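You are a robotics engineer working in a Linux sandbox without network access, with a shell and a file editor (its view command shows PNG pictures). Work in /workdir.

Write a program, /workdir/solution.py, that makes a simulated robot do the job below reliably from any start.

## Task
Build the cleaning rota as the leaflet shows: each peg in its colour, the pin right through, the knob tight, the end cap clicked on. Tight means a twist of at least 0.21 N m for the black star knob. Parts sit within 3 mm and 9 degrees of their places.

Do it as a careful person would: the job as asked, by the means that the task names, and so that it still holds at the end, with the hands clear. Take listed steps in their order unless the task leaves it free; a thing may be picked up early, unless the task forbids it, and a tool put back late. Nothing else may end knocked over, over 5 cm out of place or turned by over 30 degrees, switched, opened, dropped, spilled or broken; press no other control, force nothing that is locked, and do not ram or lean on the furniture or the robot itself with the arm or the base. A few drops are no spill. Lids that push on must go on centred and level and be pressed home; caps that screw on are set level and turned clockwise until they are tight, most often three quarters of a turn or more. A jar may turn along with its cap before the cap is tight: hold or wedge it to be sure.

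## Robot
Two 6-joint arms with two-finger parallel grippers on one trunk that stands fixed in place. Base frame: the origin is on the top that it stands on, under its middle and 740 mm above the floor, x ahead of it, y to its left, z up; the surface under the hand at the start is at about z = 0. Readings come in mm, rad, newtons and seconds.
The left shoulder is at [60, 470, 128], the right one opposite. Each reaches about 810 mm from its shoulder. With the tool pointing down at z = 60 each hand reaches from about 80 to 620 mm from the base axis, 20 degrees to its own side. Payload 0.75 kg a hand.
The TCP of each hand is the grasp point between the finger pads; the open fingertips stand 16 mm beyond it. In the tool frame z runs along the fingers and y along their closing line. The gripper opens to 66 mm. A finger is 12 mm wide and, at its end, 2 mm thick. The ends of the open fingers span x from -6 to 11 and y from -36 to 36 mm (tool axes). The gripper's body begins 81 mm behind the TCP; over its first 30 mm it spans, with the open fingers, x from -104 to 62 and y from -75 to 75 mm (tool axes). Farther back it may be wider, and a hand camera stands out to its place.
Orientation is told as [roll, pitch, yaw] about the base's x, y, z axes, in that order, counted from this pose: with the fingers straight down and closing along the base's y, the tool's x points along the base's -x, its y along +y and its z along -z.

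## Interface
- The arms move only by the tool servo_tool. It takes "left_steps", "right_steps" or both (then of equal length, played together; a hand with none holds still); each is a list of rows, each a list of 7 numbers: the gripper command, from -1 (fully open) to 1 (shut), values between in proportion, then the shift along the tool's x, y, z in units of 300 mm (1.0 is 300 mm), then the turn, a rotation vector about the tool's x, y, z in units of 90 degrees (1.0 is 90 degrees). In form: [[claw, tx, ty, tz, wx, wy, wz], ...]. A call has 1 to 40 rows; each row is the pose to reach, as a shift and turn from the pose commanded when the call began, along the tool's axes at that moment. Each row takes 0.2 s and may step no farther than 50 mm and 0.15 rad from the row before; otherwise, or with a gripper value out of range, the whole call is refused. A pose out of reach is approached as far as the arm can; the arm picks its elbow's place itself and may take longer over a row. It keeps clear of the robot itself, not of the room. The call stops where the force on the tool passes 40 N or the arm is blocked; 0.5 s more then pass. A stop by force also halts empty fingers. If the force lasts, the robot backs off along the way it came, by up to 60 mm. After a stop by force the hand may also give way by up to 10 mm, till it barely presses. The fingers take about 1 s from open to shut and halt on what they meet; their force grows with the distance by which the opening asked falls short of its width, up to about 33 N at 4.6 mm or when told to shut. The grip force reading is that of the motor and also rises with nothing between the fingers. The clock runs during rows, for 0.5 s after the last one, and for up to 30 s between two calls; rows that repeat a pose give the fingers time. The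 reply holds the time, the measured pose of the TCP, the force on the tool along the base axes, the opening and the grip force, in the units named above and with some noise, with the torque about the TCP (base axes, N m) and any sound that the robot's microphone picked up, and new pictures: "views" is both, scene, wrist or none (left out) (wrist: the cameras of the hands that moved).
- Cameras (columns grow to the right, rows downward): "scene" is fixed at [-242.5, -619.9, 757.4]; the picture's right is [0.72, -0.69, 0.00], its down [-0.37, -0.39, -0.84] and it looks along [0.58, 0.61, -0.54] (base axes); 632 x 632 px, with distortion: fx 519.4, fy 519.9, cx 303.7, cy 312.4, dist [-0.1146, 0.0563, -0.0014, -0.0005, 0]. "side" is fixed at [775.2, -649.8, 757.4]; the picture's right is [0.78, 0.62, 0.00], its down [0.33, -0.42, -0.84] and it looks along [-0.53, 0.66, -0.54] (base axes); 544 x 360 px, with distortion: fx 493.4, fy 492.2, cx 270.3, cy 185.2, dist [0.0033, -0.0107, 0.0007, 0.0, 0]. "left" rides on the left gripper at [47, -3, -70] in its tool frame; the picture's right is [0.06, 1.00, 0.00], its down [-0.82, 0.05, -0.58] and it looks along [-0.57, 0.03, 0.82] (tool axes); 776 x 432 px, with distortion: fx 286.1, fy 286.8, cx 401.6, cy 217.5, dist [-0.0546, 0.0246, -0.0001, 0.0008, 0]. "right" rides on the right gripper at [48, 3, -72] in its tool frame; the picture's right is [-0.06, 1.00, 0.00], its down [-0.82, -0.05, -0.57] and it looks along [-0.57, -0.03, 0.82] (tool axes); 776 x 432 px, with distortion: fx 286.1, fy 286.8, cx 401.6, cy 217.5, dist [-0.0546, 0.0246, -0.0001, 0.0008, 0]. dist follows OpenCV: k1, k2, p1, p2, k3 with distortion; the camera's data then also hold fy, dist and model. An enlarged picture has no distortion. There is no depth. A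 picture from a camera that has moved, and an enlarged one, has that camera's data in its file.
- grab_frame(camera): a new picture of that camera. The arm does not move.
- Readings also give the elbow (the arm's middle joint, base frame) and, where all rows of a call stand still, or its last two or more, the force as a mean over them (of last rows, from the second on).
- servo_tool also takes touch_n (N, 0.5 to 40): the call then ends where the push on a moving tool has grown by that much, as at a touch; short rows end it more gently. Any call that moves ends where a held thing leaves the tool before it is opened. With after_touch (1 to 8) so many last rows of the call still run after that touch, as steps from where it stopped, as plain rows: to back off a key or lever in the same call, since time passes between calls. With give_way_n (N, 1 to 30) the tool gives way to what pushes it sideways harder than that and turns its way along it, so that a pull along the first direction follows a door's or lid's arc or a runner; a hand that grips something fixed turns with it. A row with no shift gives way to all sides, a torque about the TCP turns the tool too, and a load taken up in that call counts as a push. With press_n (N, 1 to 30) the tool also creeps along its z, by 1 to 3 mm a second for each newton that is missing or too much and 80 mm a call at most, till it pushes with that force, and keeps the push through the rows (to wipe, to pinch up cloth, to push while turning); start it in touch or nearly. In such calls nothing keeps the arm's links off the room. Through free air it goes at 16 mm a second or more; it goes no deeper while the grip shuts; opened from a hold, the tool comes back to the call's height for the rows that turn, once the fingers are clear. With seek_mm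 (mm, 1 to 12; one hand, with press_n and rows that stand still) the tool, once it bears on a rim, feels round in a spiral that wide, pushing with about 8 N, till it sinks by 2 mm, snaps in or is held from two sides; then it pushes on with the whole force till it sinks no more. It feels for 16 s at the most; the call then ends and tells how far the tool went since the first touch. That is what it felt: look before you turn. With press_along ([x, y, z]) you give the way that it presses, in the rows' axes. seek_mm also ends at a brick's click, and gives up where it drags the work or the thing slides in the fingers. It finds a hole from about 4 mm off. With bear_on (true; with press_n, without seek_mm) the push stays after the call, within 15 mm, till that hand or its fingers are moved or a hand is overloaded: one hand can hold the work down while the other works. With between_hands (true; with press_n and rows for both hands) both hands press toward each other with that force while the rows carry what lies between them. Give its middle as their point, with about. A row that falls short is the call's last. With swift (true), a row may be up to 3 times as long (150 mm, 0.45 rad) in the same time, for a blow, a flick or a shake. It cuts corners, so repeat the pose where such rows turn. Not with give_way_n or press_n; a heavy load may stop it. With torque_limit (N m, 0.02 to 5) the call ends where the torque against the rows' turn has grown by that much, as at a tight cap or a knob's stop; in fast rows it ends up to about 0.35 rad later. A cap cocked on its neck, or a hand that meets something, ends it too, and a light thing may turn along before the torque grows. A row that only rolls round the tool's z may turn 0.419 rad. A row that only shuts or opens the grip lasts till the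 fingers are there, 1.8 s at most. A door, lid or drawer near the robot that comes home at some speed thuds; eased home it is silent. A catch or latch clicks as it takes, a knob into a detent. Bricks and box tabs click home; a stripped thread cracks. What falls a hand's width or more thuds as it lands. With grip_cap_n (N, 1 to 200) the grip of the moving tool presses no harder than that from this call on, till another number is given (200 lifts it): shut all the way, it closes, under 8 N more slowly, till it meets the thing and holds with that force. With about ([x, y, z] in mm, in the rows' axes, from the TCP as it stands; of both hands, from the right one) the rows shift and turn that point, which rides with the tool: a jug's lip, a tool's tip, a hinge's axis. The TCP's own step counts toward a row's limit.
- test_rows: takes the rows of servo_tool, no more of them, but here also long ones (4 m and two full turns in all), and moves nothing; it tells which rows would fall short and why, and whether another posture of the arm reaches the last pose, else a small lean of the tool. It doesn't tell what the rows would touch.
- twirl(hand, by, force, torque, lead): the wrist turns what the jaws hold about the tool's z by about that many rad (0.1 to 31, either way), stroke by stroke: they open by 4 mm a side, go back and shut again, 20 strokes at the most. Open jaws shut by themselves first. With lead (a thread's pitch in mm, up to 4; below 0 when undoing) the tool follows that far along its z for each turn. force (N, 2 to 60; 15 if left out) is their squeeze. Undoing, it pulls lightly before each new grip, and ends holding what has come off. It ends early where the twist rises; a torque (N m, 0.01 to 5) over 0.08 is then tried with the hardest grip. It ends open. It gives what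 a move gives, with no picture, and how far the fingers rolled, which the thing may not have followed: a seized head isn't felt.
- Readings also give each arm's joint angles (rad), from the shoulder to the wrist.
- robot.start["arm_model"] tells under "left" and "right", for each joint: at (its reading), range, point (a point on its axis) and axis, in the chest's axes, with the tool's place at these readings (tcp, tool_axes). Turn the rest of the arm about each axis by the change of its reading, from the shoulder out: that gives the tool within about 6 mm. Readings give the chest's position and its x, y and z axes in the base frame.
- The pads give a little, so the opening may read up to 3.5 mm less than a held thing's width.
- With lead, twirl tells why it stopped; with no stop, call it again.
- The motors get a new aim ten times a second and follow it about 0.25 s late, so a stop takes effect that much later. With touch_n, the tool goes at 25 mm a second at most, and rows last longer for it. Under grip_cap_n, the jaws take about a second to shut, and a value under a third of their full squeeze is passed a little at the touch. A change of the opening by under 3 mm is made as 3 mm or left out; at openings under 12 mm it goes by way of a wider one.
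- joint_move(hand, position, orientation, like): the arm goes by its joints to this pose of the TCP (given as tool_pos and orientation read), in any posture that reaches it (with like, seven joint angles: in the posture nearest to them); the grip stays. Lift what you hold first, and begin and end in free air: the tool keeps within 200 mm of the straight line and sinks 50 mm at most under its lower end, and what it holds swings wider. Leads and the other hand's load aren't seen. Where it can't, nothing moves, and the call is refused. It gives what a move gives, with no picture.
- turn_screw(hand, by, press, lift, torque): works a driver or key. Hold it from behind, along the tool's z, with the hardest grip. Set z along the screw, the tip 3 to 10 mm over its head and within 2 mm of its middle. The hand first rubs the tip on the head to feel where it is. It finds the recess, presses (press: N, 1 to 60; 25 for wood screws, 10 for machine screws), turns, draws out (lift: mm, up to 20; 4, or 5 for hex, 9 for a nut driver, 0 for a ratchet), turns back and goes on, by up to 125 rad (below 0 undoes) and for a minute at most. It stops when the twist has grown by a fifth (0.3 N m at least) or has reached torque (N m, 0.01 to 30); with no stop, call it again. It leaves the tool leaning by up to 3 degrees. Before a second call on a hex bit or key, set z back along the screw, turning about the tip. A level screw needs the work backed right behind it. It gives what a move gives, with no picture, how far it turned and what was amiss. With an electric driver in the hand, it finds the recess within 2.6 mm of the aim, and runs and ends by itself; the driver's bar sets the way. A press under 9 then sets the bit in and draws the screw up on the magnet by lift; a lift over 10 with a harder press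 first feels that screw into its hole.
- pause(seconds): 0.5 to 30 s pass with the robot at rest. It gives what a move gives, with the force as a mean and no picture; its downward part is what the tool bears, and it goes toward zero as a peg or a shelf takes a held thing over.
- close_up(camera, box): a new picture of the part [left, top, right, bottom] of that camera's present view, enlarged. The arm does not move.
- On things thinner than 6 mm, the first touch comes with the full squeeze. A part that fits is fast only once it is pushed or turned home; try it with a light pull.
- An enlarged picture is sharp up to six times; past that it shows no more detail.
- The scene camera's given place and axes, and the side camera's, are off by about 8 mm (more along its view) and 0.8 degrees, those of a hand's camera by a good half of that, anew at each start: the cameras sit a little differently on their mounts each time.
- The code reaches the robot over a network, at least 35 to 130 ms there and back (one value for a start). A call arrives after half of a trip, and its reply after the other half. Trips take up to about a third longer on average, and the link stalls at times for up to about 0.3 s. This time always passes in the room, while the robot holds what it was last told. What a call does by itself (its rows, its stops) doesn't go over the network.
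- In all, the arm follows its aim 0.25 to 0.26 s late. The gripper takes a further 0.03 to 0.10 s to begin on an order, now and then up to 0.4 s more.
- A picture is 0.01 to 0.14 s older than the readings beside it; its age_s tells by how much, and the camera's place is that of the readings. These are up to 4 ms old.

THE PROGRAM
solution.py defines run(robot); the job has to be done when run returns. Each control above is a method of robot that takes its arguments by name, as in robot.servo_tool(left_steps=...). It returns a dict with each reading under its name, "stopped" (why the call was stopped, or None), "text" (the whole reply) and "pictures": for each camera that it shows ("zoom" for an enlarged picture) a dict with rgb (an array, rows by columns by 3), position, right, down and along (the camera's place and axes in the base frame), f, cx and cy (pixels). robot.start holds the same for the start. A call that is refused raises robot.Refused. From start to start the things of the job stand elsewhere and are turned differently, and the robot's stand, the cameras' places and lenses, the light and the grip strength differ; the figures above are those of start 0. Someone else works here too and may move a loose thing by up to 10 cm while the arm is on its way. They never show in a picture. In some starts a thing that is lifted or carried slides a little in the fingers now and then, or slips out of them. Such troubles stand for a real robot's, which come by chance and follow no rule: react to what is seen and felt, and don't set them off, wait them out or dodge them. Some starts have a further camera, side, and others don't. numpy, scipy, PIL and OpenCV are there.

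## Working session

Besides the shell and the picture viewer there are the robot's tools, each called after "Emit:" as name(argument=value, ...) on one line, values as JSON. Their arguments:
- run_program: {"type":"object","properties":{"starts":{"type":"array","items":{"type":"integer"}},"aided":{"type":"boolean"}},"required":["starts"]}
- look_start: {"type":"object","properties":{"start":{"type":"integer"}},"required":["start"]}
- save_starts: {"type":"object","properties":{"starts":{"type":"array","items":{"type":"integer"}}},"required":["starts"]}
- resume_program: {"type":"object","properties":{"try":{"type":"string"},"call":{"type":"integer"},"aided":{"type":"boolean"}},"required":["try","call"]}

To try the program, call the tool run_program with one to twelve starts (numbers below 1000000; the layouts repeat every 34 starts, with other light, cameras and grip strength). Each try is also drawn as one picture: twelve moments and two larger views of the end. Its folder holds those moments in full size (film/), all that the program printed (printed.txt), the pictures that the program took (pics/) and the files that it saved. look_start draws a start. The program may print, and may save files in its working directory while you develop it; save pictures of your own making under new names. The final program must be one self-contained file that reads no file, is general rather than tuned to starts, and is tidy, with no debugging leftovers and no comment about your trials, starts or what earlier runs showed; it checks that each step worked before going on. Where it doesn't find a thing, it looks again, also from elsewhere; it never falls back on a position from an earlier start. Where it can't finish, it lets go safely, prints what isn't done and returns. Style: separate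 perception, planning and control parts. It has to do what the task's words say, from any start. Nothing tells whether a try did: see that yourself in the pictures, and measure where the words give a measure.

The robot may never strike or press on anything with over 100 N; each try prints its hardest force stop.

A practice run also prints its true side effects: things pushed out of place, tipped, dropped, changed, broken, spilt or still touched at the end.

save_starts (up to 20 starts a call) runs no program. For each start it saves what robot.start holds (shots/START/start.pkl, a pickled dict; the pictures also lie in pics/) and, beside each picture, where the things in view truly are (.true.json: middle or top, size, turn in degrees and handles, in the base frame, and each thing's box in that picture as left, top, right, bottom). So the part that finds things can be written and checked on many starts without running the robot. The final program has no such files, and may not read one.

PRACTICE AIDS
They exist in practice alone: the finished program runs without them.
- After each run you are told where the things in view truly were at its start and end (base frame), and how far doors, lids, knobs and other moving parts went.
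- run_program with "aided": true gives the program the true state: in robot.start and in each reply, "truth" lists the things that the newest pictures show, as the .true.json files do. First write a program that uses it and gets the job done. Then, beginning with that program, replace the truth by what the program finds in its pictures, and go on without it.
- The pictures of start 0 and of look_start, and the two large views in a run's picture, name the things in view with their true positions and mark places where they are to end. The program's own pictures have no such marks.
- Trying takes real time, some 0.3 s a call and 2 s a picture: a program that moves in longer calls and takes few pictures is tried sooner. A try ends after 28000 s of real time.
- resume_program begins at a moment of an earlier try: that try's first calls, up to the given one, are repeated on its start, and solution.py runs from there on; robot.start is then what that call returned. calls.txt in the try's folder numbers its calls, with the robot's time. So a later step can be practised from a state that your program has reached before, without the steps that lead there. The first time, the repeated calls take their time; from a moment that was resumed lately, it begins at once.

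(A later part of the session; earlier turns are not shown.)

View /tmp/a.png

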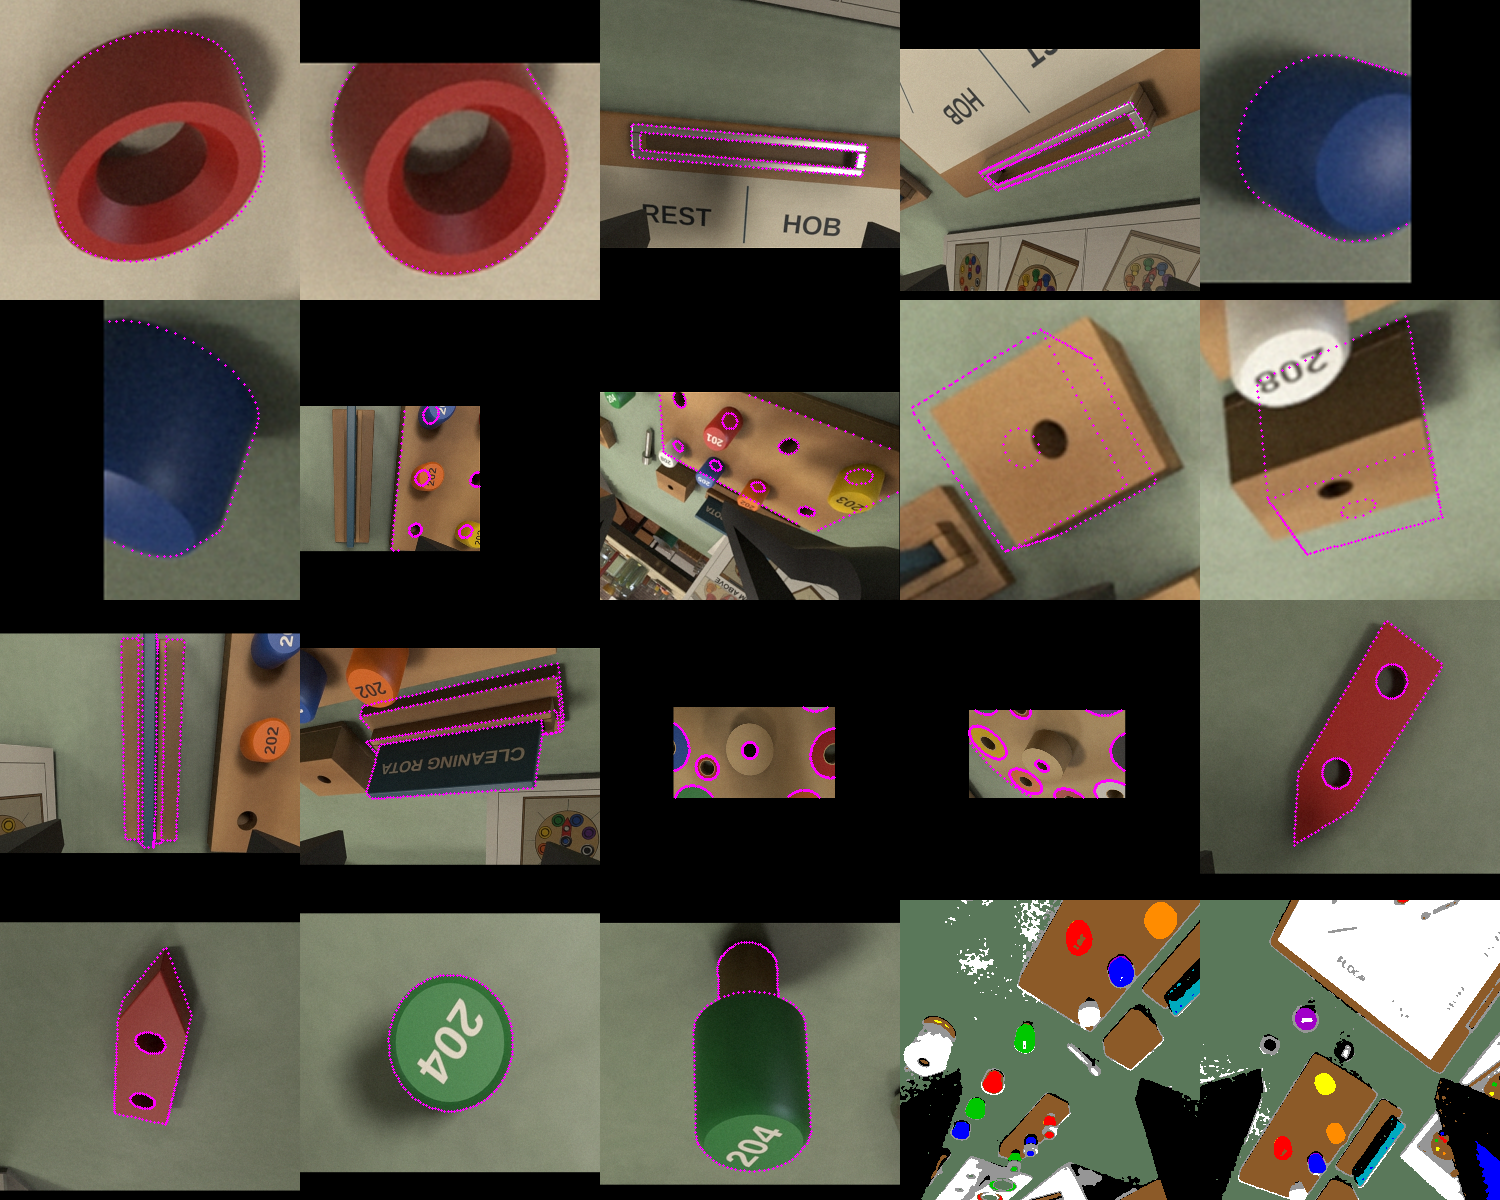

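```bash
cd /workdir; ls; wc -l src/*.py dev/*.py; ls runs
```

```text
__pycache__
dev
pics
runs
shots
solution.py
src
start0
    11 src/00_head.py
   154 src/10_geometry.py
   107 src/20_parts.py
   174 src/30_views.py
    58 src/35_colour.py
   118 src/40_fit.py
    84 src/70_arm.py
    66 dev/ba0.py
    26 dev/common.py
    26 dev/cover.py
    31 dev/exp1.py
    70 dev/exp2.py
    22 dev/exp3.py
    32 dev/explib.py
    45 dev/fit0.py
    30 dev/fit1.py
    28 dev/fit2.py
    32 dev/fit3.py
    30 dev/fr.py
    16 dev/fr2.py
    37 dev/fr3.py
    23 dev/lib.py
    24 dev/logwrap.py
    56 dev/meas.py
   239 dev/sol_survey.py
    18 dev/t1.py
    15 dev/t10.py
    20 dev/t11.py
     9 dev/t12.py
    13 dev/t13.py
    35 dev/t14.py
    15 dev/t15.py
    26 dev/t16.py
    21 dev/t2.py
     6 dev/t3.py
    14 dev/t4.py
    29 dev/t5.py
    15 dev/t6.py
    11 dev/t7.py
    11 dev/t8.py
    17 dev/t9.py
  1814 total
003_start0
004_start0
004_start2
004_start5
005_start0
005_start1
005_start16
005_start17
005_start19
005_start2
005_start26
005_start27
005_start3
005_start4
005_start5
005_start8
006_start0
006_start4
007_start3
008_start3
008_start4
008_start5
```

```bash
cd /workdir; cat src/00_head.py src/10_geometry.py src/20_parts.py
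```

```text
"""Builds the cleaning rota as its leaflet shows."""

import functools
import itertools

import cv2
import numpy as np
from scipy import ndimage
from scipy.spatial import ConvexHull, cKDTree
from scipy.spatial.transform import Rotation

# ======================================================================================
# Geometry and kinematics (lengths in mm, angles in rad, poses as 4 x 4 matrices)
# ======================================================================================

UP = np.array([0.0, 0.0, 1.0])
TOOL_DOWN = np.diag([-1.0, 1.0, -1.0])


def unit(v):
    v = np.asarray(v, float)
    return v / np.maximum(length(v)[..., None], 1e-12)


def length(v):
    return np.sqrt(np.einsum("...i,...i", v, v))


def wrap(angle):
    return (angle + np.pi) % (2 * np.pi) - np.pi


def heading(v):
    return np.arctan2(v[..., 1], v[..., 0])


def rot(axis, angle):
    """Rotation matrices about a coordinate axis (0, 1 or 2)."""
    angle = np.asarray(angle, float)
    i, j = (axis + 1) % 3, (axis + 2) % 3
    m = np.zeros(angle.shape + (3, 3))
    m[..., axis, axis] = 1
    m[..., i, i] = m[..., j, j] = np.cos(angle)
    m[..., j, i] = np.sin(angle)
    m[..., i, j] = -m[..., j, i]
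    return m


def rot_of(vector):
    return cv2.Rodrigues(np.asarray(vector, float))[0]


def vector_of(rotation):
    return Rotation.from_matrix(rotation).as_rotvec()


def rot_between(a, b):
    """The smallest rotation that takes direction a to direction b."""
    axis = np.cross(a, b)
    return rot_of(unit(axis) * np.arctan2(length(axis), np.dot(a, b)))


def pose(position=(0, 0, 0), rotation=np.eye(3)):
    position, rotation = np.asarray(position, float), np.asarray(rotation, float)
    m = np.zeros(np.broadcast_shapes(position.shape[:-1], rotation.shape[:-2]) + (4, 4))
    m[..., :3, :3], m[..., :3, 3], m[..., 3, 3] = rotation, position, 1
    return m


def inverse(p):
    back = np.swapaxes(p[..., :3, :3], -1, -2)
    return pose(-(back @ p[..., :3, 3:])[..., 0], back)


def apply(p, points):
    return np.asarray(points, float) @ p[:3, :3].T + p[:3, 3]


def shifted(p, shift):
    return pose(p[..., :3, 3] + shift, p[..., :3, :3])


def turned(p, rotation, about):
    """Pose p after a rotation about a point, both given in p's parent frame."""
    return pose(about - rotation @ about, rotation) @ p


def blend(a, b, share):
    turn = vector_of(b[:3, :3] @ a[:3, :3].T)
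    return pose(a[:3, 3] + share * (b[:3, 3] - a[:3, 3]), rot_of(share * turn) @ a[:3, :3])


class Chain:
    """Closed-form kinematics of one arm: waist, shoulder, elbow and a spherical wrist."""

    JOINTS = [0, 1, 3, 4, 5, 6]

    def __init__(self, model, chest):
        at, limits, point, axis = (np.array(model[key])[self.JOINTS]
                                   for key in ("at", "range", "point", "axis"))
        upper, fore, hand = point[2] - point[1], point[4] - point[2], model["tcp"] - point[4]
        self.sign = np.sign([axis[0, 2], 1, 1, axis[3] @ fore, 1, axis[5] @ hand])
        self.low, self.high = np.sort(limits * self.sign[:, None]).T
        self.shoulder = point[1] + np.round(chest)
        self.upper, self.fore, self.hand = length(upper), length(fore), length(hand)
        self.bend = np.arctan2(upper @ np.cross(axis[1], UP), upper[2]) - at[1]

    def skeleton(self, q):
        """Elbow, wrist, the six joint axes and the tool's pose."""
        q = np.moveaxis(np.asarray(q, float), -1, 0)
        waist = rot(2, q[0])
        elbow = self.shoulder + self.upper * (waist @ rot(1, q[1] + self.bend))[..., 2]
        fore = waist @ rot(1, q[1] + q[2] - np.pi / 2) @ rot(0, q[3])
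        wrist = elbow + self.fore * fore[..., 0]
        tool = fore @ rot(1, q[4] + np.pi / 2) @ rot(2, q[5])
        axes = np.stack([waist[..., 2], waist[..., 1], waist[..., 1],
                         fore[..., 0], fore[..., 1], tool[..., 2]], -2)
        return elbow, wrist, axes, pose(wrist + self.hand * tool[..., 2], tool)

    def forward(self, q):
        return self.skeleton(q)[3]

    def jacobian(self, q, point=(0, 0, 0)):
        """Shift of a point of the tool (rows 0-2) and turn of the tool (rows 3-5) per joint."""
        elbow, wrist, axes, tool = self.skeleton(q)
        pivots = np.array([self.shoulder, self.shoulder, elbow, wrist, wrist, wrist])
        return np.vstack([np.cross(axes, apply(tool, point) - pivots).T, axes.T])

    def load(self, q):
        """Rough torque of the arm's own weight about each joint, in N m."""
        elbow, wrist, axes, tool = self.skeleton(q)
        hand = wrist + 100 * tool[..., :3, 2] - 15 * tool[..., :3, 0]
        at_wrist = 0.96 * (hand - wrist)
        at_elbow = at_wrist + 1.42 * (wrist - elbow)
        at_shoulder = at_elbow + 2.25 * (elbow - self.shoulder)
        moments = np.stack([at_shoulder] * 2 + [at_elbow] + [at_wrist] * 3, -2)
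        return 9.81e-3 * (np.cross(moments, -UP) * axes).sum(-1)

    def solve(self, tool):
        """Joint angles with the elbow up and the wrist bent forward; NaN where out of reach."""
        reach = tool[..., :3, 3] - self.hand * tool[..., :3, 2] - self.shoulder
        far = length(reach)
        with np.errstate(invalid="ignore"):
            lift = np.arccos((self.upper ** 2 + far ** 2 - self.fore ** 2) / (2 * self.upper * far))
            drop = np.arccos((self.fore ** 2 + far ** 2 - self.upper ** 2) / (2 * self.fore * far))
        waist, slope = heading(reach), np.arccos(reach[..., 2] / far)
        fore = rot(2, waist) @ rot(1, slope + drop - np.pi / 2)
        m = np.swapaxes(fore, -1, -2) @ tool[..., :3, :3]
        shoulder = slope - lift - self.bend
        return np.stack([waist, shoulder, slope + drop - shoulder,
                         np.arctan2(m[..., 1, 2], -m[..., 2, 2]),
                         np.arccos(np.clip(m[..., 0, 2], -1, 1)),
                         np.arctan2(m[..., 0, 1], -m[..., 0, 0])], -1)

    def read(self, angles, position, orientation):
        """Joint angles, sharpened with the tool's pose, which is reported more finely."""
        q = np.array(angles)[self.JOINTS] * self.sign
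        tool = self.forward(q)
        rotation = Rotation.from_euler("xyz", orientation).as_matrix() @ TOOL_DOWN
        miss = np.r_[position - tool[:3, 3], vector_of(rotation @ tool[:3, :3].T), np.zeros(6)]
        noise = np.repeat([0.12, 7e-4, 6e-4, 6e-4], 3)
        rows = np.vstack([self.jacobian(q), np.eye(6)]) / noise[:, None]
        return q + np.linalg.lstsq(rows, miss / noise, rcond=None)[0]



# ======================================================================================
# The kit: shapes in their built attitude, with the origin at the foot of the axis
# ======================================================================================

class Solid:
    """A convex piece of a shape. Only painted pieces are looked for in pictures."""

    def __init__(self, corners, paint=None):
        self.hull, self.paint = ConvexHull(corners), paint
        self.corners = self.hull.points[self.hull.vertices]
        self.planes = np.unique(self.hull.equations.round(5), axis=0).T

    def beyond(self, points):
        return points @ self.planes[:3] + self.planes[3]

    def hides(self, eye, points, margin):
        """Whether the piece, grown by the margin, lies between the eye and each point."""
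        here, there = self.beyond(points) - margin, self.beyond(eye) - margin
        crossing = here / (here - there + 1e-9)
        return (np.where(here >= there, crossing, 0).max(1, initial=0)
                < np.where(here < there, crossing, 1).min(1, initial=1))

    def skin(self, spacing):
        """Points all over the surface."""
        points = []
        for face in self.hull.points[self.hull.simplices]:
            a, b, c = np.roll(face, 1 - length(face - np.roll(face, -1, 0)).argmin(), 0)
            side = np.linspace(b, c, int(2 * length(c - b) / spacing) + 2)
            points.append(np.linspace(side, a, int(2 * length(side - a).max() / spacing) + 2).reshape(-1, 3))
        points = np.vstack([self.corners] + points)
        return points[np.unique(points // spacing, axis=0, return_index=True)[1]]


class Shape:
    """Convex pieces, and marks on them: anticlockwise loops, each with the paint inside it."""

    def __init__(self, solids, marks=(), spacing=3.0):
        self.solids, self.marks, self.spacing = solids, list(marks), spacing
        self.corners = np.vstack([solid.corners for solid in solids])
        self.middle = (self.corners.min(0) + self.corners.max(0)) / 2
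        self.radius = length(self.corners - self.middle).max()
        self.height = self.corners[:, 2].max()

    def skin(self):
        return np.vstack([solid.skin(self.spacing) for solid in self.solids])

    def hides(self, place, eye, points, margin):
        """Whether the shape, at this place, lies between the eye and each point."""
        middle = apply(place, self.middle) - eye
        hidden = middle @ middle - (unit(points - eye) @ middle) ** 2 < (self.radius + 2) ** 2
        if hidden.any():
            eye, points = ((spot - place[:3, 3]) @ place[:3, :3] for spot in (eye, points[hidden]))
            hidden[hidden] = np.any([solid.hides(eye, points, margin) for solid in self.solids], 0)
        return hidden


def circle(radius, z, at=(0, 0)):
    angles = np.linspace(0, 2 * np.pi, 8 * int(2.5 + radius / 8), endpoint=False)
    return rot(2, angles) @ [radius, 0, 0] + [at[0], at[1], z]


def oblong(x0, x1, y0, y1, z):
    return np.array([[x0, y0, z], [x1, y0, z], [x1, y1, z], [x0, y1, z]], float)


def lathed(profile, paint=None, at=(0, 0)):
    return Solid(np.vstack([circle(radius, z, at) for radius, z in profile]), paint)


def prism(foot, height, paint=None):
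    return Solid(np.vstack([foot, foot + height * UP]), paint)


COLOURS = ["red", "orange", "yellow", "green", "blue", "purple", "black", "white"]
BOARD_TOP, DISC_TOP, POST_TOP = 18.0, 12.0, 110.0
LOCK = np.array([0.0, -32.5, 0.0])
SLOT = np.array([0.0, 123.5, BOARD_TOP])
SLOT_DEPTH = 12.0
RINGS = rot(2, np.radians(67.5 - 45 * np.arange(8))) @ [58.0, 0.0, 0.0]
ARROW = np.array([[11, 13, 0], [-11, 13, 0], [-11, -40, 0], [0, -62, 0], [11, -40, 0]], float)

BOARD = Shape(
    [prism(oblong(-115, 115, -115, 135, 0), BOARD_TOP), lathed([(4, 18), (4, 108), (3, POST_TOP)]),
     lathed([(8.5, 18), (8.5, 25)], "red", LOCK), prism(oblong(-54.5, 54.5, -7, 7, 0) + SLOT, SLOT_DEPTH)],
    [(oblong(-112, 112, -112, 112, BOARD_TOP), "cream")]
    + [(oblong(75, 106, -0.6, 0.6, BOARD_TOP) @ turn, "ink") for turn in rot(2, np.arange(8) * np.pi / 4)])
DISC = Shape(
    [lathed([(76.5, 0), (76.5, DISC_TOP)], "wood"), lathed([(15, DISC_TOP), (15, 28)])],
    [(circle(16, DISC_TOP, at), paint) for at, paint in zip(RINGS, COLOURS)]
    + [(circle(7.8, DISC_TOP, LOCK), "red"), (circle(4.8, 28), "ink")])
SPACER = Shape([lathed([(16, 0), (16, 8)])], [(circle(16, 8), "white"), (circle(4.7, 8), "ink")])
POINTER = Shape([prism(ARROW, 8, "red")], [(circle(5, 8), None), (circle(5, 8, LOCK), None)])
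PIN = Shape([lathed([(3, 0), (4, 1.5), (4, 43)], "steel"), lathed([(8, 43), (8, 57.5), (7, 59)], "steel")])
COLLAR = Shape([lathed([(9.5, 0), (9.5, 20)], "black")], [(circle(5.4, 20), "ink")])
KNOB = Shape([lathed([(14.6, 0), (14.6, 15)], "black")], [(circle(4.2, 15), "ink")])
CAP = Shape([lathed([(8, 0), (8, 15), (6.5, 17)], "blue")])
PLATE = Shape([prism(oblong(-50, 50, -3, 3, 0), 45, "teal")])
PEGS = {paint: Shape([lathed([(4.5, 0), (5.5, 1.5), (5.5, 14)], "wood"),
                      lathed([(10.5, 14), (10.5, 37.5), (9, 39)], paint)]) for paint in COLOURS}

# Sections of a finger, in tool axes: z, lowest and highest x, inner and outer y past half the opening.
FINGER = np.array([[16, -3, 7, 0.5, 2.5], [0, -8, 11.5, 0.5, 8], [-25, -18, 17.5, 2.5, 19],
                   [-36, -23, 20, 3.5, 25], [-45, -28, 28, 4, 29], [-58, -28, 28, 5, 29],
                   [-74, -21, 20, 5, 29]])
```

```bash
cd /workdir; cat src/30_views.py src/35_colour.py
```

```text
# ======================================================================================
# Perception: hand cameras and their calibration
# ======================================================================================

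class HandModel:
    """Where a hand and its camera truly are for given joint readings."""

    SPREAD = np.r_[np.radians([1, 0.5, 0.5, 2.5, 1.5, 2.5]), np.radians([0, 0.02, 0.05, 0.1, 0.1, 0]),
                   3, 3, 6, np.radians([0.35, 0.35, 0.35]), 2, 2, 1, np.radians([0.4, 0.4, 0])]

    def __init__(self, chain, mount):
        self.chain, self.given_mount = chain, mount
        self.adjust(np.zeros(len(self.SPREAD)))

    def adjust(self, errors):
        """Takes the errors of joints, sag, camera mount and arm base, in units of SPREAD."""
        self.errors = errors
        self.offset, self.sag, shift, turn, slide, lean = np.split(errors * self.SPREAD, [6, 12, 15, 18, 21])
        self.mount = self.given_mount @ pose(shift, rot_of(turn))
        self.base = turned(pose(slide), rot_of(lean), self.chain.shoulder)

    def tool(self, angles):
        return self.base @ self.chain.forward(angles + self.offset + self.sag * self.chain.load(angles))

    def camera(self, angles):
        return self.tool(angles) @ self.mount

    def solve(self, tool):
        angles = self.chain.solve(inverse(self.base) @ tool) - self.offset
        return angles - self.sag * self.chain.load(angles)


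class View:
    """One undistorted picture of a hand's camera, with the readings it was taken at."""

    def __init__(self, picture, hand, read, opening):
        self.hand, self.read, self.opening = hand, read, opening
        self.focal = np.array([picture["f"], picture.get("fy", picture["f"])])
        self.centre = np.array([picture["cx"], picture["cy"]]) - 0.5
        self.rgb = np.ascontiguousarray(picture["rgb"], np.uint8)
        self.size = np.array(self.rgb.shape[1::-1])
        if picture.get("dist") is not None:
            lens = np.vstack([np.c_[np.diag(self.focal), self.centre], UP])
            maps = cv2.initUndistortRectifyMap(lens, np.array(picture["dist"], float), None, lens,
                                               tuple(self.size), cv2.CV_32FC1)
            self.rgb = cv2.remap(self.rgb, *maps, cv2.INTER_CUBIC, borderMode=cv2.BORDER_REPLICATE)
        self.locate()

    def locate(self):
        self.tool = self.hand.tool(self.read)
        self.camera = self.tool @ self.hand.mount
        self.eye = self.camera[:3, 3]
        sections = np.array([[[(x, side * (y + self.opening / 2), z) for x in (x0, x1) for y in (y0, y1)]
                              for z, x0, x1, y0, y1 in FINGER] for side in (-1, 1)])
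        pieces = np.concatenate([sections[:, 1:], sections[:, :-1]], 2).reshape(-1, 8, 3)
        fingers = self.cover(apply(self.tool, pieces))
        self.free = cv2.dilate(fingers, None, iterations=int(2 + self.focal[0] / 200)) == 0
        self.free[[0, 1, -2, -1]] = self.free[:, [0, 1, -2, -1]] = False

    def cover(self, pieces):
        """The mask of the pixels that show these convex pieces."""
        mask = np.zeros(self.rgb.shape[:2], np.uint8)
        for corners in pieces:
            cv2.fillConvexPoly(mask, cv2.convexHull(np.rint(self.project(corners)).astype(np.int32)), 1)
        return mask

    def specks(self):
        """Rays, sizes and descriptors of the small marks in the picture."""
        sift = cv2.SIFT_create(900, contrastThreshold=0.025, enable_precise_upscale=True)
        keys, marks = sift.detectAndCompute(cv2.cvtColor(self.rgb, cv2.COLOR_RGB2GRAY),
                                            self.free.astype(np.uint8))
        spots = np.array([(*key.pt, key.size) for key in keys]).reshape(-1, 3)
        small = spots[:, 2] < 10
        rays = self.local_rays(spots[small, :2])
        return rays, spots[small, 2] * rays[:, 2] ** 1.5, unit(np.sqrt(marks[small])) if keys else None

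    def edges(self):
        """For each pixel, its edge's doubled direction, scaled up to 127 by how plain the edge is."""
        tones = np.log(cv2.GaussianBlur(self.rgb.astype(np.float32), (0, 0), 0.7) + 30)
        tones += tones - tones.mean(2, keepdims=True)
        dx, dy = (cv2.Sobel(tones, -1, *order, scale=1 / 8) for order in ((1, 0), (0, 1)))
        doubled = np.dstack([(dx * dx - dy * dy).sum(2), (2 * dx * dy).sum(2)])
        size = length(doubled)
        return (127 * doubled / (cv2.dilate(size, None) * 0.3 + size * 0.7 + 0.05 ** 2)[..., None]).astype(np.int8)

    def labels(self):
        return name_colours(self.rgb, self.hand.table)

    def may_show(self, middle, radius):
        around = middle + radius * np.vstack([np.zeros(3), np.eye(3), -np.eye(3)]) * 0.7
        return (read_at(self.free, self.project(around)) & (self.depth(around) > 30)).any()

    def depth(self, points):
        return (points - self.eye) @ self.camera[:3, 2]

    def project(self, points):
        local = (points - self.eye) @ self.camera[:3, :3]
        return local[..., :2] / np.maximum(local[..., 2:], 5.0) * self.focal + self.centre

    def local_rays(self, pixels):
        flat = (pixels - self.centre) / self.focal
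        return unit(np.concatenate([flat, np.ones(flat.shape[:-1] + (1,))], -1))

    def at_height(self, pixels, z):
        rays = self.local_rays(pixels) @ self.camera[:3, :3].T
        return self.eye + rays * (z - self.eye[2]) / np.minimum(rays[..., 2:], -0.05)


class Ties:
    """Pairs of rays from two views that show the same speck of texture."""

    def __init__(self, views):
        self.views = views
        specks = [(k, *view.specks) for k, view in enumerate(views) if len(view.specks[0]) > 10]
        found = []
        for (a, rays_a, sizes_a, marks_a), (b, rays_b, sizes_b, marks_b) in itertools.combinations(specks, 2):
            if 30 < length(views[a].eye - views[b].eye) < 600:
                gap = 1 - marks_a @ marks_b.T
                best, (first, second) = gap.argmin(1), np.partition(gap, 1, axis=1)[:, :2].T
                good = (first < 0.55 * second) & (gap.argmin(0)[best] == np.arange(len(best)))
                found.append((np.tile([a, b], (good.sum(), 1)),
                              np.stack([rays_a[good], rays_b[best[good]]], 1),
                              sizes_a[good] / sizes_b[best[good]]))
        self.which, self.rays, self.growth = map(np.concatenate, zip(*found))

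    def cameras(self):
        return np.array([view.hand.camera(view.read) for view in self.views])

    def cross(self, cameras):
        """Where each pair of rays meets, by which angle they miss, how well they fix the
        point's height (rad per mm) and whether the point is believable."""
        eyes = cameras[self.which, :3, 3]
        a, b = np.einsum("nkij,nkj->kni", cameras[self.which, :3, :3], self.rays)
        base, normal = eyes[:, 1] - eyes[:, 0], np.cross(a, b)
        off_a, off_b = np.cross(base, a), np.cross(base, b)
        miss = (base * normal).sum(1) / np.hypot(length(off_a), length(off_b))
        far_a, far_b = ((off * normal).sum(1) / (normal ** 2).sum(1) for off in (off_b, off_a))
        points = (eyes.sum(1) + far_a[:, None] * a + far_b[:, None] * b) / 2
        sound = ((np.minimum(far_a, far_b) > 100) & (np.maximum(far_a, far_b) < 900) & (points[:, 2] > -80)
                 & (abs(np.log(abs(self.growth * far_a / far_b))) < 0.55))
        return points, miss, length(normal) / np.hypot(far_a, far_b), sound


def calibrate(hands, views, board=None):
    """Fits the hand models so that all views agree with each other and with the height of the
    board's sheet. Returns the points that the views share."""
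    ties, nudge = Ties(views), 1e-3

    def cross(errors):
        for hand, share in zip(hands, np.split(errors, len(hands))):
            hand.adjust(share)
        return ties.cross(ties.cameras())

    errors = np.concatenate([hand.errors for hand in hands])
    for scale in np.geomspace(0.05 if board is None else 0.004, 0.001, 7):
        points, miss, grip, sound = cross(errors)
        level = sound & (abs(points[:, 2] - BOARD_TOP) < 8) & (board is not None)
        if board is not None:
            level &= (abs(apply(inverse(board), points)[:, :2]) < 105).all(1)
        tries = [cross(errors + step) for step in nudge * np.eye(len(errors) + 1)[:, 1:]]
        tries = np.array([np.r_[t[1][sound], (grip * (t[0][:, 2] - BOARD_TOP))[level]] for t in tries])
        slopes, change = (tries[1:] - tries[0]) / nudge, 0 * errors
        for _ in range(12):
            weighted = slopes * 0.2 * scale ** 2 / (scale ** 2 + (tries[0] + change @ slopes) ** 2) ** 2
            change = -np.linalg.solve(weighted @ slopes.T + np.eye(len(errors)), weighted @ tries[0] + errors)
        errors = errors + change
    points, miss, grip, sound = cross(errors)
    for view in views:
        view.locate()
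    return points[sound & (abs(miss) < 0.0015) & (grip > 3e-4)]

# ======================================================================================
# Perception: colours
# ======================================================================================

PAINTS = COLOURS + ["grey", "table", "wood", "teal", "cream", "steel", "ink", None]
# How much a pixel that is named by one paint speaks for another; plain paints show as mere edges.
ALIKE = {"white": {"grey": 0.8}, "black": {"grey": 0.6}, "cream": {"white": 1, "grey": 0.8},
         "steel": {"white": 1, "grey": 1, "black": 0.7}, "orange": {"wood": 0.3}, "wood": {"orange": 0.6},
         "teal": {"blue": 0.5, "black": 0.4}}
LIKENESS = np.array([[ALIKE.get(a, {}).get(b, a == b) for b in PAINTS] for a in PAINTS], np.float32)
PLAIN = np.array([paint in ("ink", None) for paint in PAINTS])
SHADE = np.array([{"ink": 1, "cream": -1}.get(paint, 0) for paint in PAINTS])


def name_colours(rgb, table):
    """The paint of each pixel, judged against the colour that the table has for this camera."""
    balance = (np.array([0.915, 1.0, 0.885]) / table).astype(np.float32)
    red, green, blue = cv2.split(cv2.GaussianBlur(rgb * balance, (0, 0), 0.8))
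    light = (red + green + blue) / 3
    warm, sunny = (red - green) / (light + 0.15), ((red + green) / 2 - blue) / (light + 0.15)
    depth, hue = cv2.cartToPolar(warm, sunny, angleInDegrees=True)
    faded = light / (light + 0.15)
    rules = [("white", rgb.min(2) > 235),
             ("table", (np.hypot(warm + 0.1 * faded, 0.7 * (sunny - 0.09 * faded)) < 0.055 * faded) & (light > 0.22)),
             ("black", (depth < 0.18) & (light < 0.55)),
             ("grey", (depth < 0.18) & (light < 0.95)),
             ("white", depth < 0.18),
             ("red", ((hue < 40) | (hue > 345)) & (depth > 0.3)),
             ("orange", (hue < 64) & (depth > 0.72)),
             ("yellow", (hue > 70) & (hue < 115) & (depth > 0.48)),
             ("wood", (hue < 115) | (hue > 345)),
             ("green", hue < 190), ("teal", hue < 233), ("blue", hue < 272)]
    return np.select([rule for _, rule in rules], [PAINTS.index(paint) for paint, _ in rules],
                     PAINTS.index("purple")).astype(np.uint8)


def table_colour(views):
    """The commonest colour where these views meet the table."""
    pixels, colours = np.mgrid[4:views[0].size[0]:8, 4:views[0].size[1]:8].reshape(2, -1).T, []
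    for view in views:
        x, y, _ = view.at_height(pixels, 0).T
        on_table = (x > 0) & (x < 480) & (y > -380) & (y < 750) & read_at(view.free, pixels)
        colours.append(read_at(cv2.blur(view.rgb, (5, 5)), pixels[on_table]))
    colours = np.vstack(colours).astype(float)
    colours = colours[(colours.min(1) > 50) & (colours.max(1) < 245)]
    tints = np.log(colours[:, ::2] / colours[:, 1:2])
    greenish = tints.sum(1) < np.percentile(tints.sum(1), 50)
    for reach in (0.1, 0.06, 0.04):
        greenish = length(tints - np.median(tints[greenish], 0)) < reach
    return np.median(colours[greenish], 0)


def read_at(image, pixels):
    """The image's values at the nearest pixels."""
    column, row = np.moveaxis(np.rint(pixels).astype(int), -1, 0)
    return image[row.clip(0, image.shape[0] - 1), column.clip(0, image.shape[1] - 1)]
```

```bash
cd /workdir; cat src/40_fit.py src/70_arm.py; cat dev/build.sh dev/logwrap.py
```

```text
# ======================================================================================
# Perception: fitting a shape's edges to views
# ======================================================================================

class Outline:
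    """Points along those edges of a shape that a view can show, with their outward normals."""

    def __init__(self, shape, place, view, screens=()):
        loops = [(apply(place, loop), paint) for loop, paint in shape.marks]
        for solid in shape.solids:
            if solid.paint:
                corners = apply(place, solid.corners)
                rim = cv2.convexHull(view.project(corners).astype(np.float32), None, True, False)
                loops.append((corners[rim[:, 0]], solid.paint))
        spacing = 3 * length(apply(place, shape.middle) - view.eye) / view.focal[0]
        found = []
        for loop, paint in loops:
            sides = np.diff(loop, axis=0, append=loop[:1])
            run = np.r_[0, np.cumsum(length(sides))]
            count = int(min(max(run[-1] / spacing, 8), 120))
            share, side = np.modf(np.interp((np.arange(count) + 0.5) / count * run[-1], run, range(len(run))))
            side = side.astype(int)
            found.append((loop[side] + share[:, None] * sides[side], sides[side], [PAINTS.index(paint)] * count))
        points, tangents, paints = map(np.concatenate, zip(*found))
        seen = read_at(view.free, view.project(points)) & (view.depth(points) > 30)
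        seen[seen] = ~shape.hides(place, view.eye, points[seen], -0.2)
        for thing in screens:
            seen[seen] = ~thing.shape.hides(thing.place, view.eye, points[seen], 1.0)
        self.view, self.points, self.paints, self.share = view, points[seen], paints[seen], seen.mean()
        along = unit(view.project(self.points + 0.1 * unit(tangents[seen])) - view.project(self.points))
        self.normals = along[:, ::-1] * [-1, 1]

    def support(self, points):
        """From 0 to 1: how well the picture shows the right edge at each of the moved points."""
        pixels, (nx, ny) = self.view.project(points), self.normals.T
        edge = (read_at(self.view.edges, pixels) * np.c_[nx * nx - ny * ny, 2 * nx * ny]).sum(-1).clip(0) / 127
        return (0.25 + 0.75 * edge) * (0.25 + 0.75 * self.painted(pixels))

    def painted(self, pixels):
        inside, outside = (LIKENESS[self.paints, read_at(self.view.labels, pixels + step * self.normals)]
                           for step in (-2.0, 2.5))
        return (inside - outside).clip(0) + PLAIN[self.paints]

    def offsets(self, reach):
        """How far out along its normal each edge shows in the picture, and how surely."""
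        steps = np.arange(-reach - 0.5, reach + 0.6, 0.5)
        pixels = self.view.project(self.points) + steps[:, None, None] * self.normals
        across = self.normals[:, ::-1] * [-1, 1]
        profile = np.mean([cv2.remap(self.view.rgb, (pixels + k * across).astype(np.float32), None,
                                     cv2.INTER_CUBIC) for k in (-1, 0, 1)], 0)
        slope = 2 * ndimage.gaussian_filter1d(profile, 1.3, 0, 1, mode="nearest") / (profile.mean((0, 2))[:, None] + 30)
        strength = length(slope) * (slope.sum(-1) * SHADE[self.paints] >= 0)
        low, peak, high = strength[:-2], strength[1:-1], strength[2:]
        merit = ((peak > low) & (peak >= high)) * peak ** 2 / (peak ** 2 + 0.06 ** 2) \
            * (0.3 + 0.7 * self.painted(pixels[1:-1]))
        best = (merit * np.exp(-(steps[1:-1, None] / reach) ** 2)).argmax(0), np.arange(len(self.points))
        fine = 0.25 * (high - low)[best] / np.maximum((2 * peak - low - high)[best], 1e-6)
        return steps[1:-1][best[0]] + fine.clip(-0.5, 0.5), merit[best]


class Fit:
    """Moves a shape from a guessed place to where it best matches some views. The spread tells
    how far it may shift along, and turn about, the given axes through its middle."""

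    def __init__(self, shape, place, views, spread, axes=np.eye(3), screens=()):
        self.shape, self.guess, self.screens = shape, place, screens
        self.spread = np.r_[spread[:3], np.radians(spread[3:])]
        self.frame, self.twist = pose(apply(place, shape.middle), axes), np.zeros(6)
        self.views = [view for view in views if view.may_show(self.frame[:3, 3], shape.radius)]

    def placed(self, twist):
        twist = twist * self.spread
        move = pose(twist[..., :3], Rotation.from_rotvec(twist[..., 3:]).as_matrix())
        return self.frame @ move @ inverse(self.frame) @ self.guess

    @property
    def place(self):
        return self.placed(self.twist)

    def outlines(self):
        outlines = [Outline(self.shape, self.place, view, self.screens) for view in self.views]
        return [outline for outline in outlines if len(outline.points) > 5]

    def search(self, tries=400):
        chance = np.random.default_rng(0)
        for width in (1.0, 0.4, 0.15):
            twists = self.twist + width * np.vstack([np.zeros(6), chance.normal(size=(tries, 6))])
            moves, total = self.placed(twists) @ inverse(self.place), np.zeros(len(twists))
            for outline in self.outlines():
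                total += outline.support(outline.points @ moves[:, :3, :3].transpose(0, 2, 1)
                                         + moves[:, None, :3, 3]).sum(1)
            self.twist = twists[total.argmax()] * (self.spread > 0)
        return self

    def refine(self):
        for reach in (3.5, 2.5, 2.0):
            moves = self.placed(self.twist + 1e-3 * np.eye(6)) @ inverse(self.place)
            slopes, offsets, merits = [np.zeros((0, 7))], [[]], [[]]
            for outline in self.outlines():
                pixels = outline.view.project(outline.points)
                shifts = [outline.view.project(apply(move, outline.points)) - pixels for move in moves]
                # The last unknown is by how much blur and glare swell all the edges.
                slopes.append(np.c_[1e3 * (shifts * outline.normals).sum(-1).T, np.full(len(pixels), 0.2)])
                offset, merit = outline.offsets(reach)
                offsets.append(offset)
                merits.append(merit)
            slopes, offsets, merits = map(np.concatenate, (slopes, offsets, merits))
            change = np.zeros(7)
            for scale in (reach / 2, reach / 3, 0.6, 0.6):
                weighted = slopes.T * 3 * merits / (1 + ((offsets - slopes @ change) / scale) ** 2) ** 1.5
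                change = np.linalg.solve(weighted @ slopes + np.eye(7), weighted @ offsets - np.r_[self.twist, 0])
            self.twist = self.twist + change[:6]
        outlines = self.outlines()
        self.seen = sum(outline.share for outline in outlines)
        self.score = sum(o.share * o.support(o.points).mean() for o in outlines) / (self.seen + 0.02)
        return self


# ======================================================================================
# Control: one arm
# ======================================================================================

class Arm:
    """Drives one arm. Each joint trails its aim by a band of friction; the arm keeps track of
    where in that band each joint stands (slack) and aims past the goal accordingly."""

    def __init__(self, robot, side):
        self.robot, self.side = robot, side
        self.chain = Chain(robot.start["arm_model"][side], robot.start["chest position"])
        self.note(robot.start)
        picture = robot.start["pictures"][side]
        axes = Rotation.from_matrix(np.c_[picture["right"], picture["down"], picture["along"]])
        camera = pose(picture["position"], axes.as_matrix())
        self.hand = HandModel(self.chain, inverse(self.chain.forward(self.angles)) @ camera)
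        self.aim, self.slack, self.friction, self.claw = self.angles, np.zeros(6), np.ones(6), -1.0

    def note(self, reply):
        self.reply = reply
        self.opening = reply[self.side + "_width"]
        self.angles = self.chain.read(*(reply[f"{self.side}_{key}"]
                                        for key in ("joint angles", "tool_pos", "orientation")))

    @property
    def tool(self):
        return self.hand.tool(self.angles)

    def band(self, angles):
        by_load = np.array([0, 1.4, 1.4, 0, 1, 0]) * abs(self.chain.load(angles))
        return 1e-3 * self.friction * (np.array([3, 2, 2, 2.5, 2.5, 3]) + by_load)

    def rows(self, aims):
        steps = inverse(self.chain.forward(self.aim)) @ self.chain.forward(np.array(aims))
        return np.c_[np.full(len(aims), self.claw), steps[:, :3, 3] / 300,
                     vector_of(steps[:, :3, :3]) / (np.pi / 2)].tolist()

    def play(self, aims, **options):
        """Sends the arm through these joint aims, one to a row. Returns why it stopped, if it did."""
        for first in range(0, len(aims), 20):
            batch, before = aims[first:first + 20], self.angles
            self.note(self.robot.servo_tool(**{self.side + "_steps": self.rows(batch)}, **options))
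            if self.reply["stopped"]:
                self.aim, self.slack = self.angles, np.zeros(6)
                return self.reply["stopped"]
            for aim in batch:
                self.aim, self.slack = aim, np.clip(self.slack + (aim - self.aim) / self.band(aim), -1, 1)
        return None

    def lead(self, path):
        """The aims that make the joints follow a path."""
        strain, slack = self.aim - self.angles - self.slack * self.band(self.angles), self.slack
        last, aims = self.angles, []
        for angles in path:
            moves = abs(angles - last) > 1e-3
            slack, last = np.where(moves, np.sign(angles - last), slack), np.where(moves, angles, last)
            aims.append(last + slack * self.band(last) + strain)
        return aims

    def travel(self, route, pace=1.0):
        """Follows straight lines between joint waypoints, easing in and out."""
        route = np.vstack([self.angles, *route])
        fine = np.vstack([np.linspace(a, b, 20, endpoint=False) for a, b in zip(route, route[1:])] + [route[-1]])
        tools = self.chain.forward(fine)
        steps = inverse(tools[:-1]) @ tools[1:]
        effort = np.maximum(length(steps[:, :3, 3]) / 36, length(vector_of(steps[:, :3, :3])) / 0.11) / pace
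        effort = np.r_[0, np.cumsum(effort + 1e-9)]
        count = int(effort[-1]) + 2
        marks = np.cumsum(np.r_[0.5, np.ones(count - 1), 0.3])
        path = np.array([np.interp(marks / marks[-1] * effort[-1], effort, joint) for joint in fine.T]).T
        aims = self.lead(path)
        return self.play(aims + aims[-1:])

    def nudge(self, point, shift):
        """Shifts a point of the tool by a few millimetres, without a command to turn."""
        band, jacobian = self.band(self.angles), self.chain.jacobian(self.angles, point)
        per_mm, order = np.linalg.inv(jacobian)[:, :3], np.zeros(3)
        for _ in range(25):
            pull = self.slack * band + per_mm @ order
            order += 0.7 * (shift - jacobian[:3] @ (pull - np.clip(pull, -band, band)))
        goal = shifted(self.chain.forward(self.aim), order)
        detour = [shifted(goal, -unit(order) * (length(order) + 1.4))] if length(order) < 1.4 else []
        return self.play([self.chain.solve(tool) for tool in detour + [goal, goal]])
#!/bin/bash
# usage: build.sh [extra files...]  (no extra: final)
cd /workdir; cat src/*.py "$@" > solution.py; python3 -m py_compile solution.py && wc -l solution.py

import pickle as _pk, time as _tm, traceback as _tb
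TAG = ['']
class _Log:
    def __init__(s, robot):
        s._r = robot; s.start = robot.start; s.Refused = robot.Refused
        s.log = [('start', {}, s._strip(robot.start), '')]
    def _strip(s, r):
        d = {k: v for k, v in r.items() if k != 'pictures'}
        d['pictures'] = {c: {k: v for k, v in p.items() if k != 'rgb'} for c, p in r.get('pictures', {}).items()}
        d['wall'] = _tm.time(); d['cpu'] = _tm.process_time()
        return d
    def __getattr__(s, name):
        f = getattr(s._r, name)
        def g(**kw):
            r = f(**kw); s.log.append((name, kw, s._strip(r), TAG[0])); return r
        return g
_run = run
def run(robot):
    global LOG
    LOG = _Log(robot)
    try: _run(LOG)
    except Exception: print(_tb.format_exc()[-900:])
    finally: _pk.dump(LOG.log, open('log.pkl', 'wb'))
```

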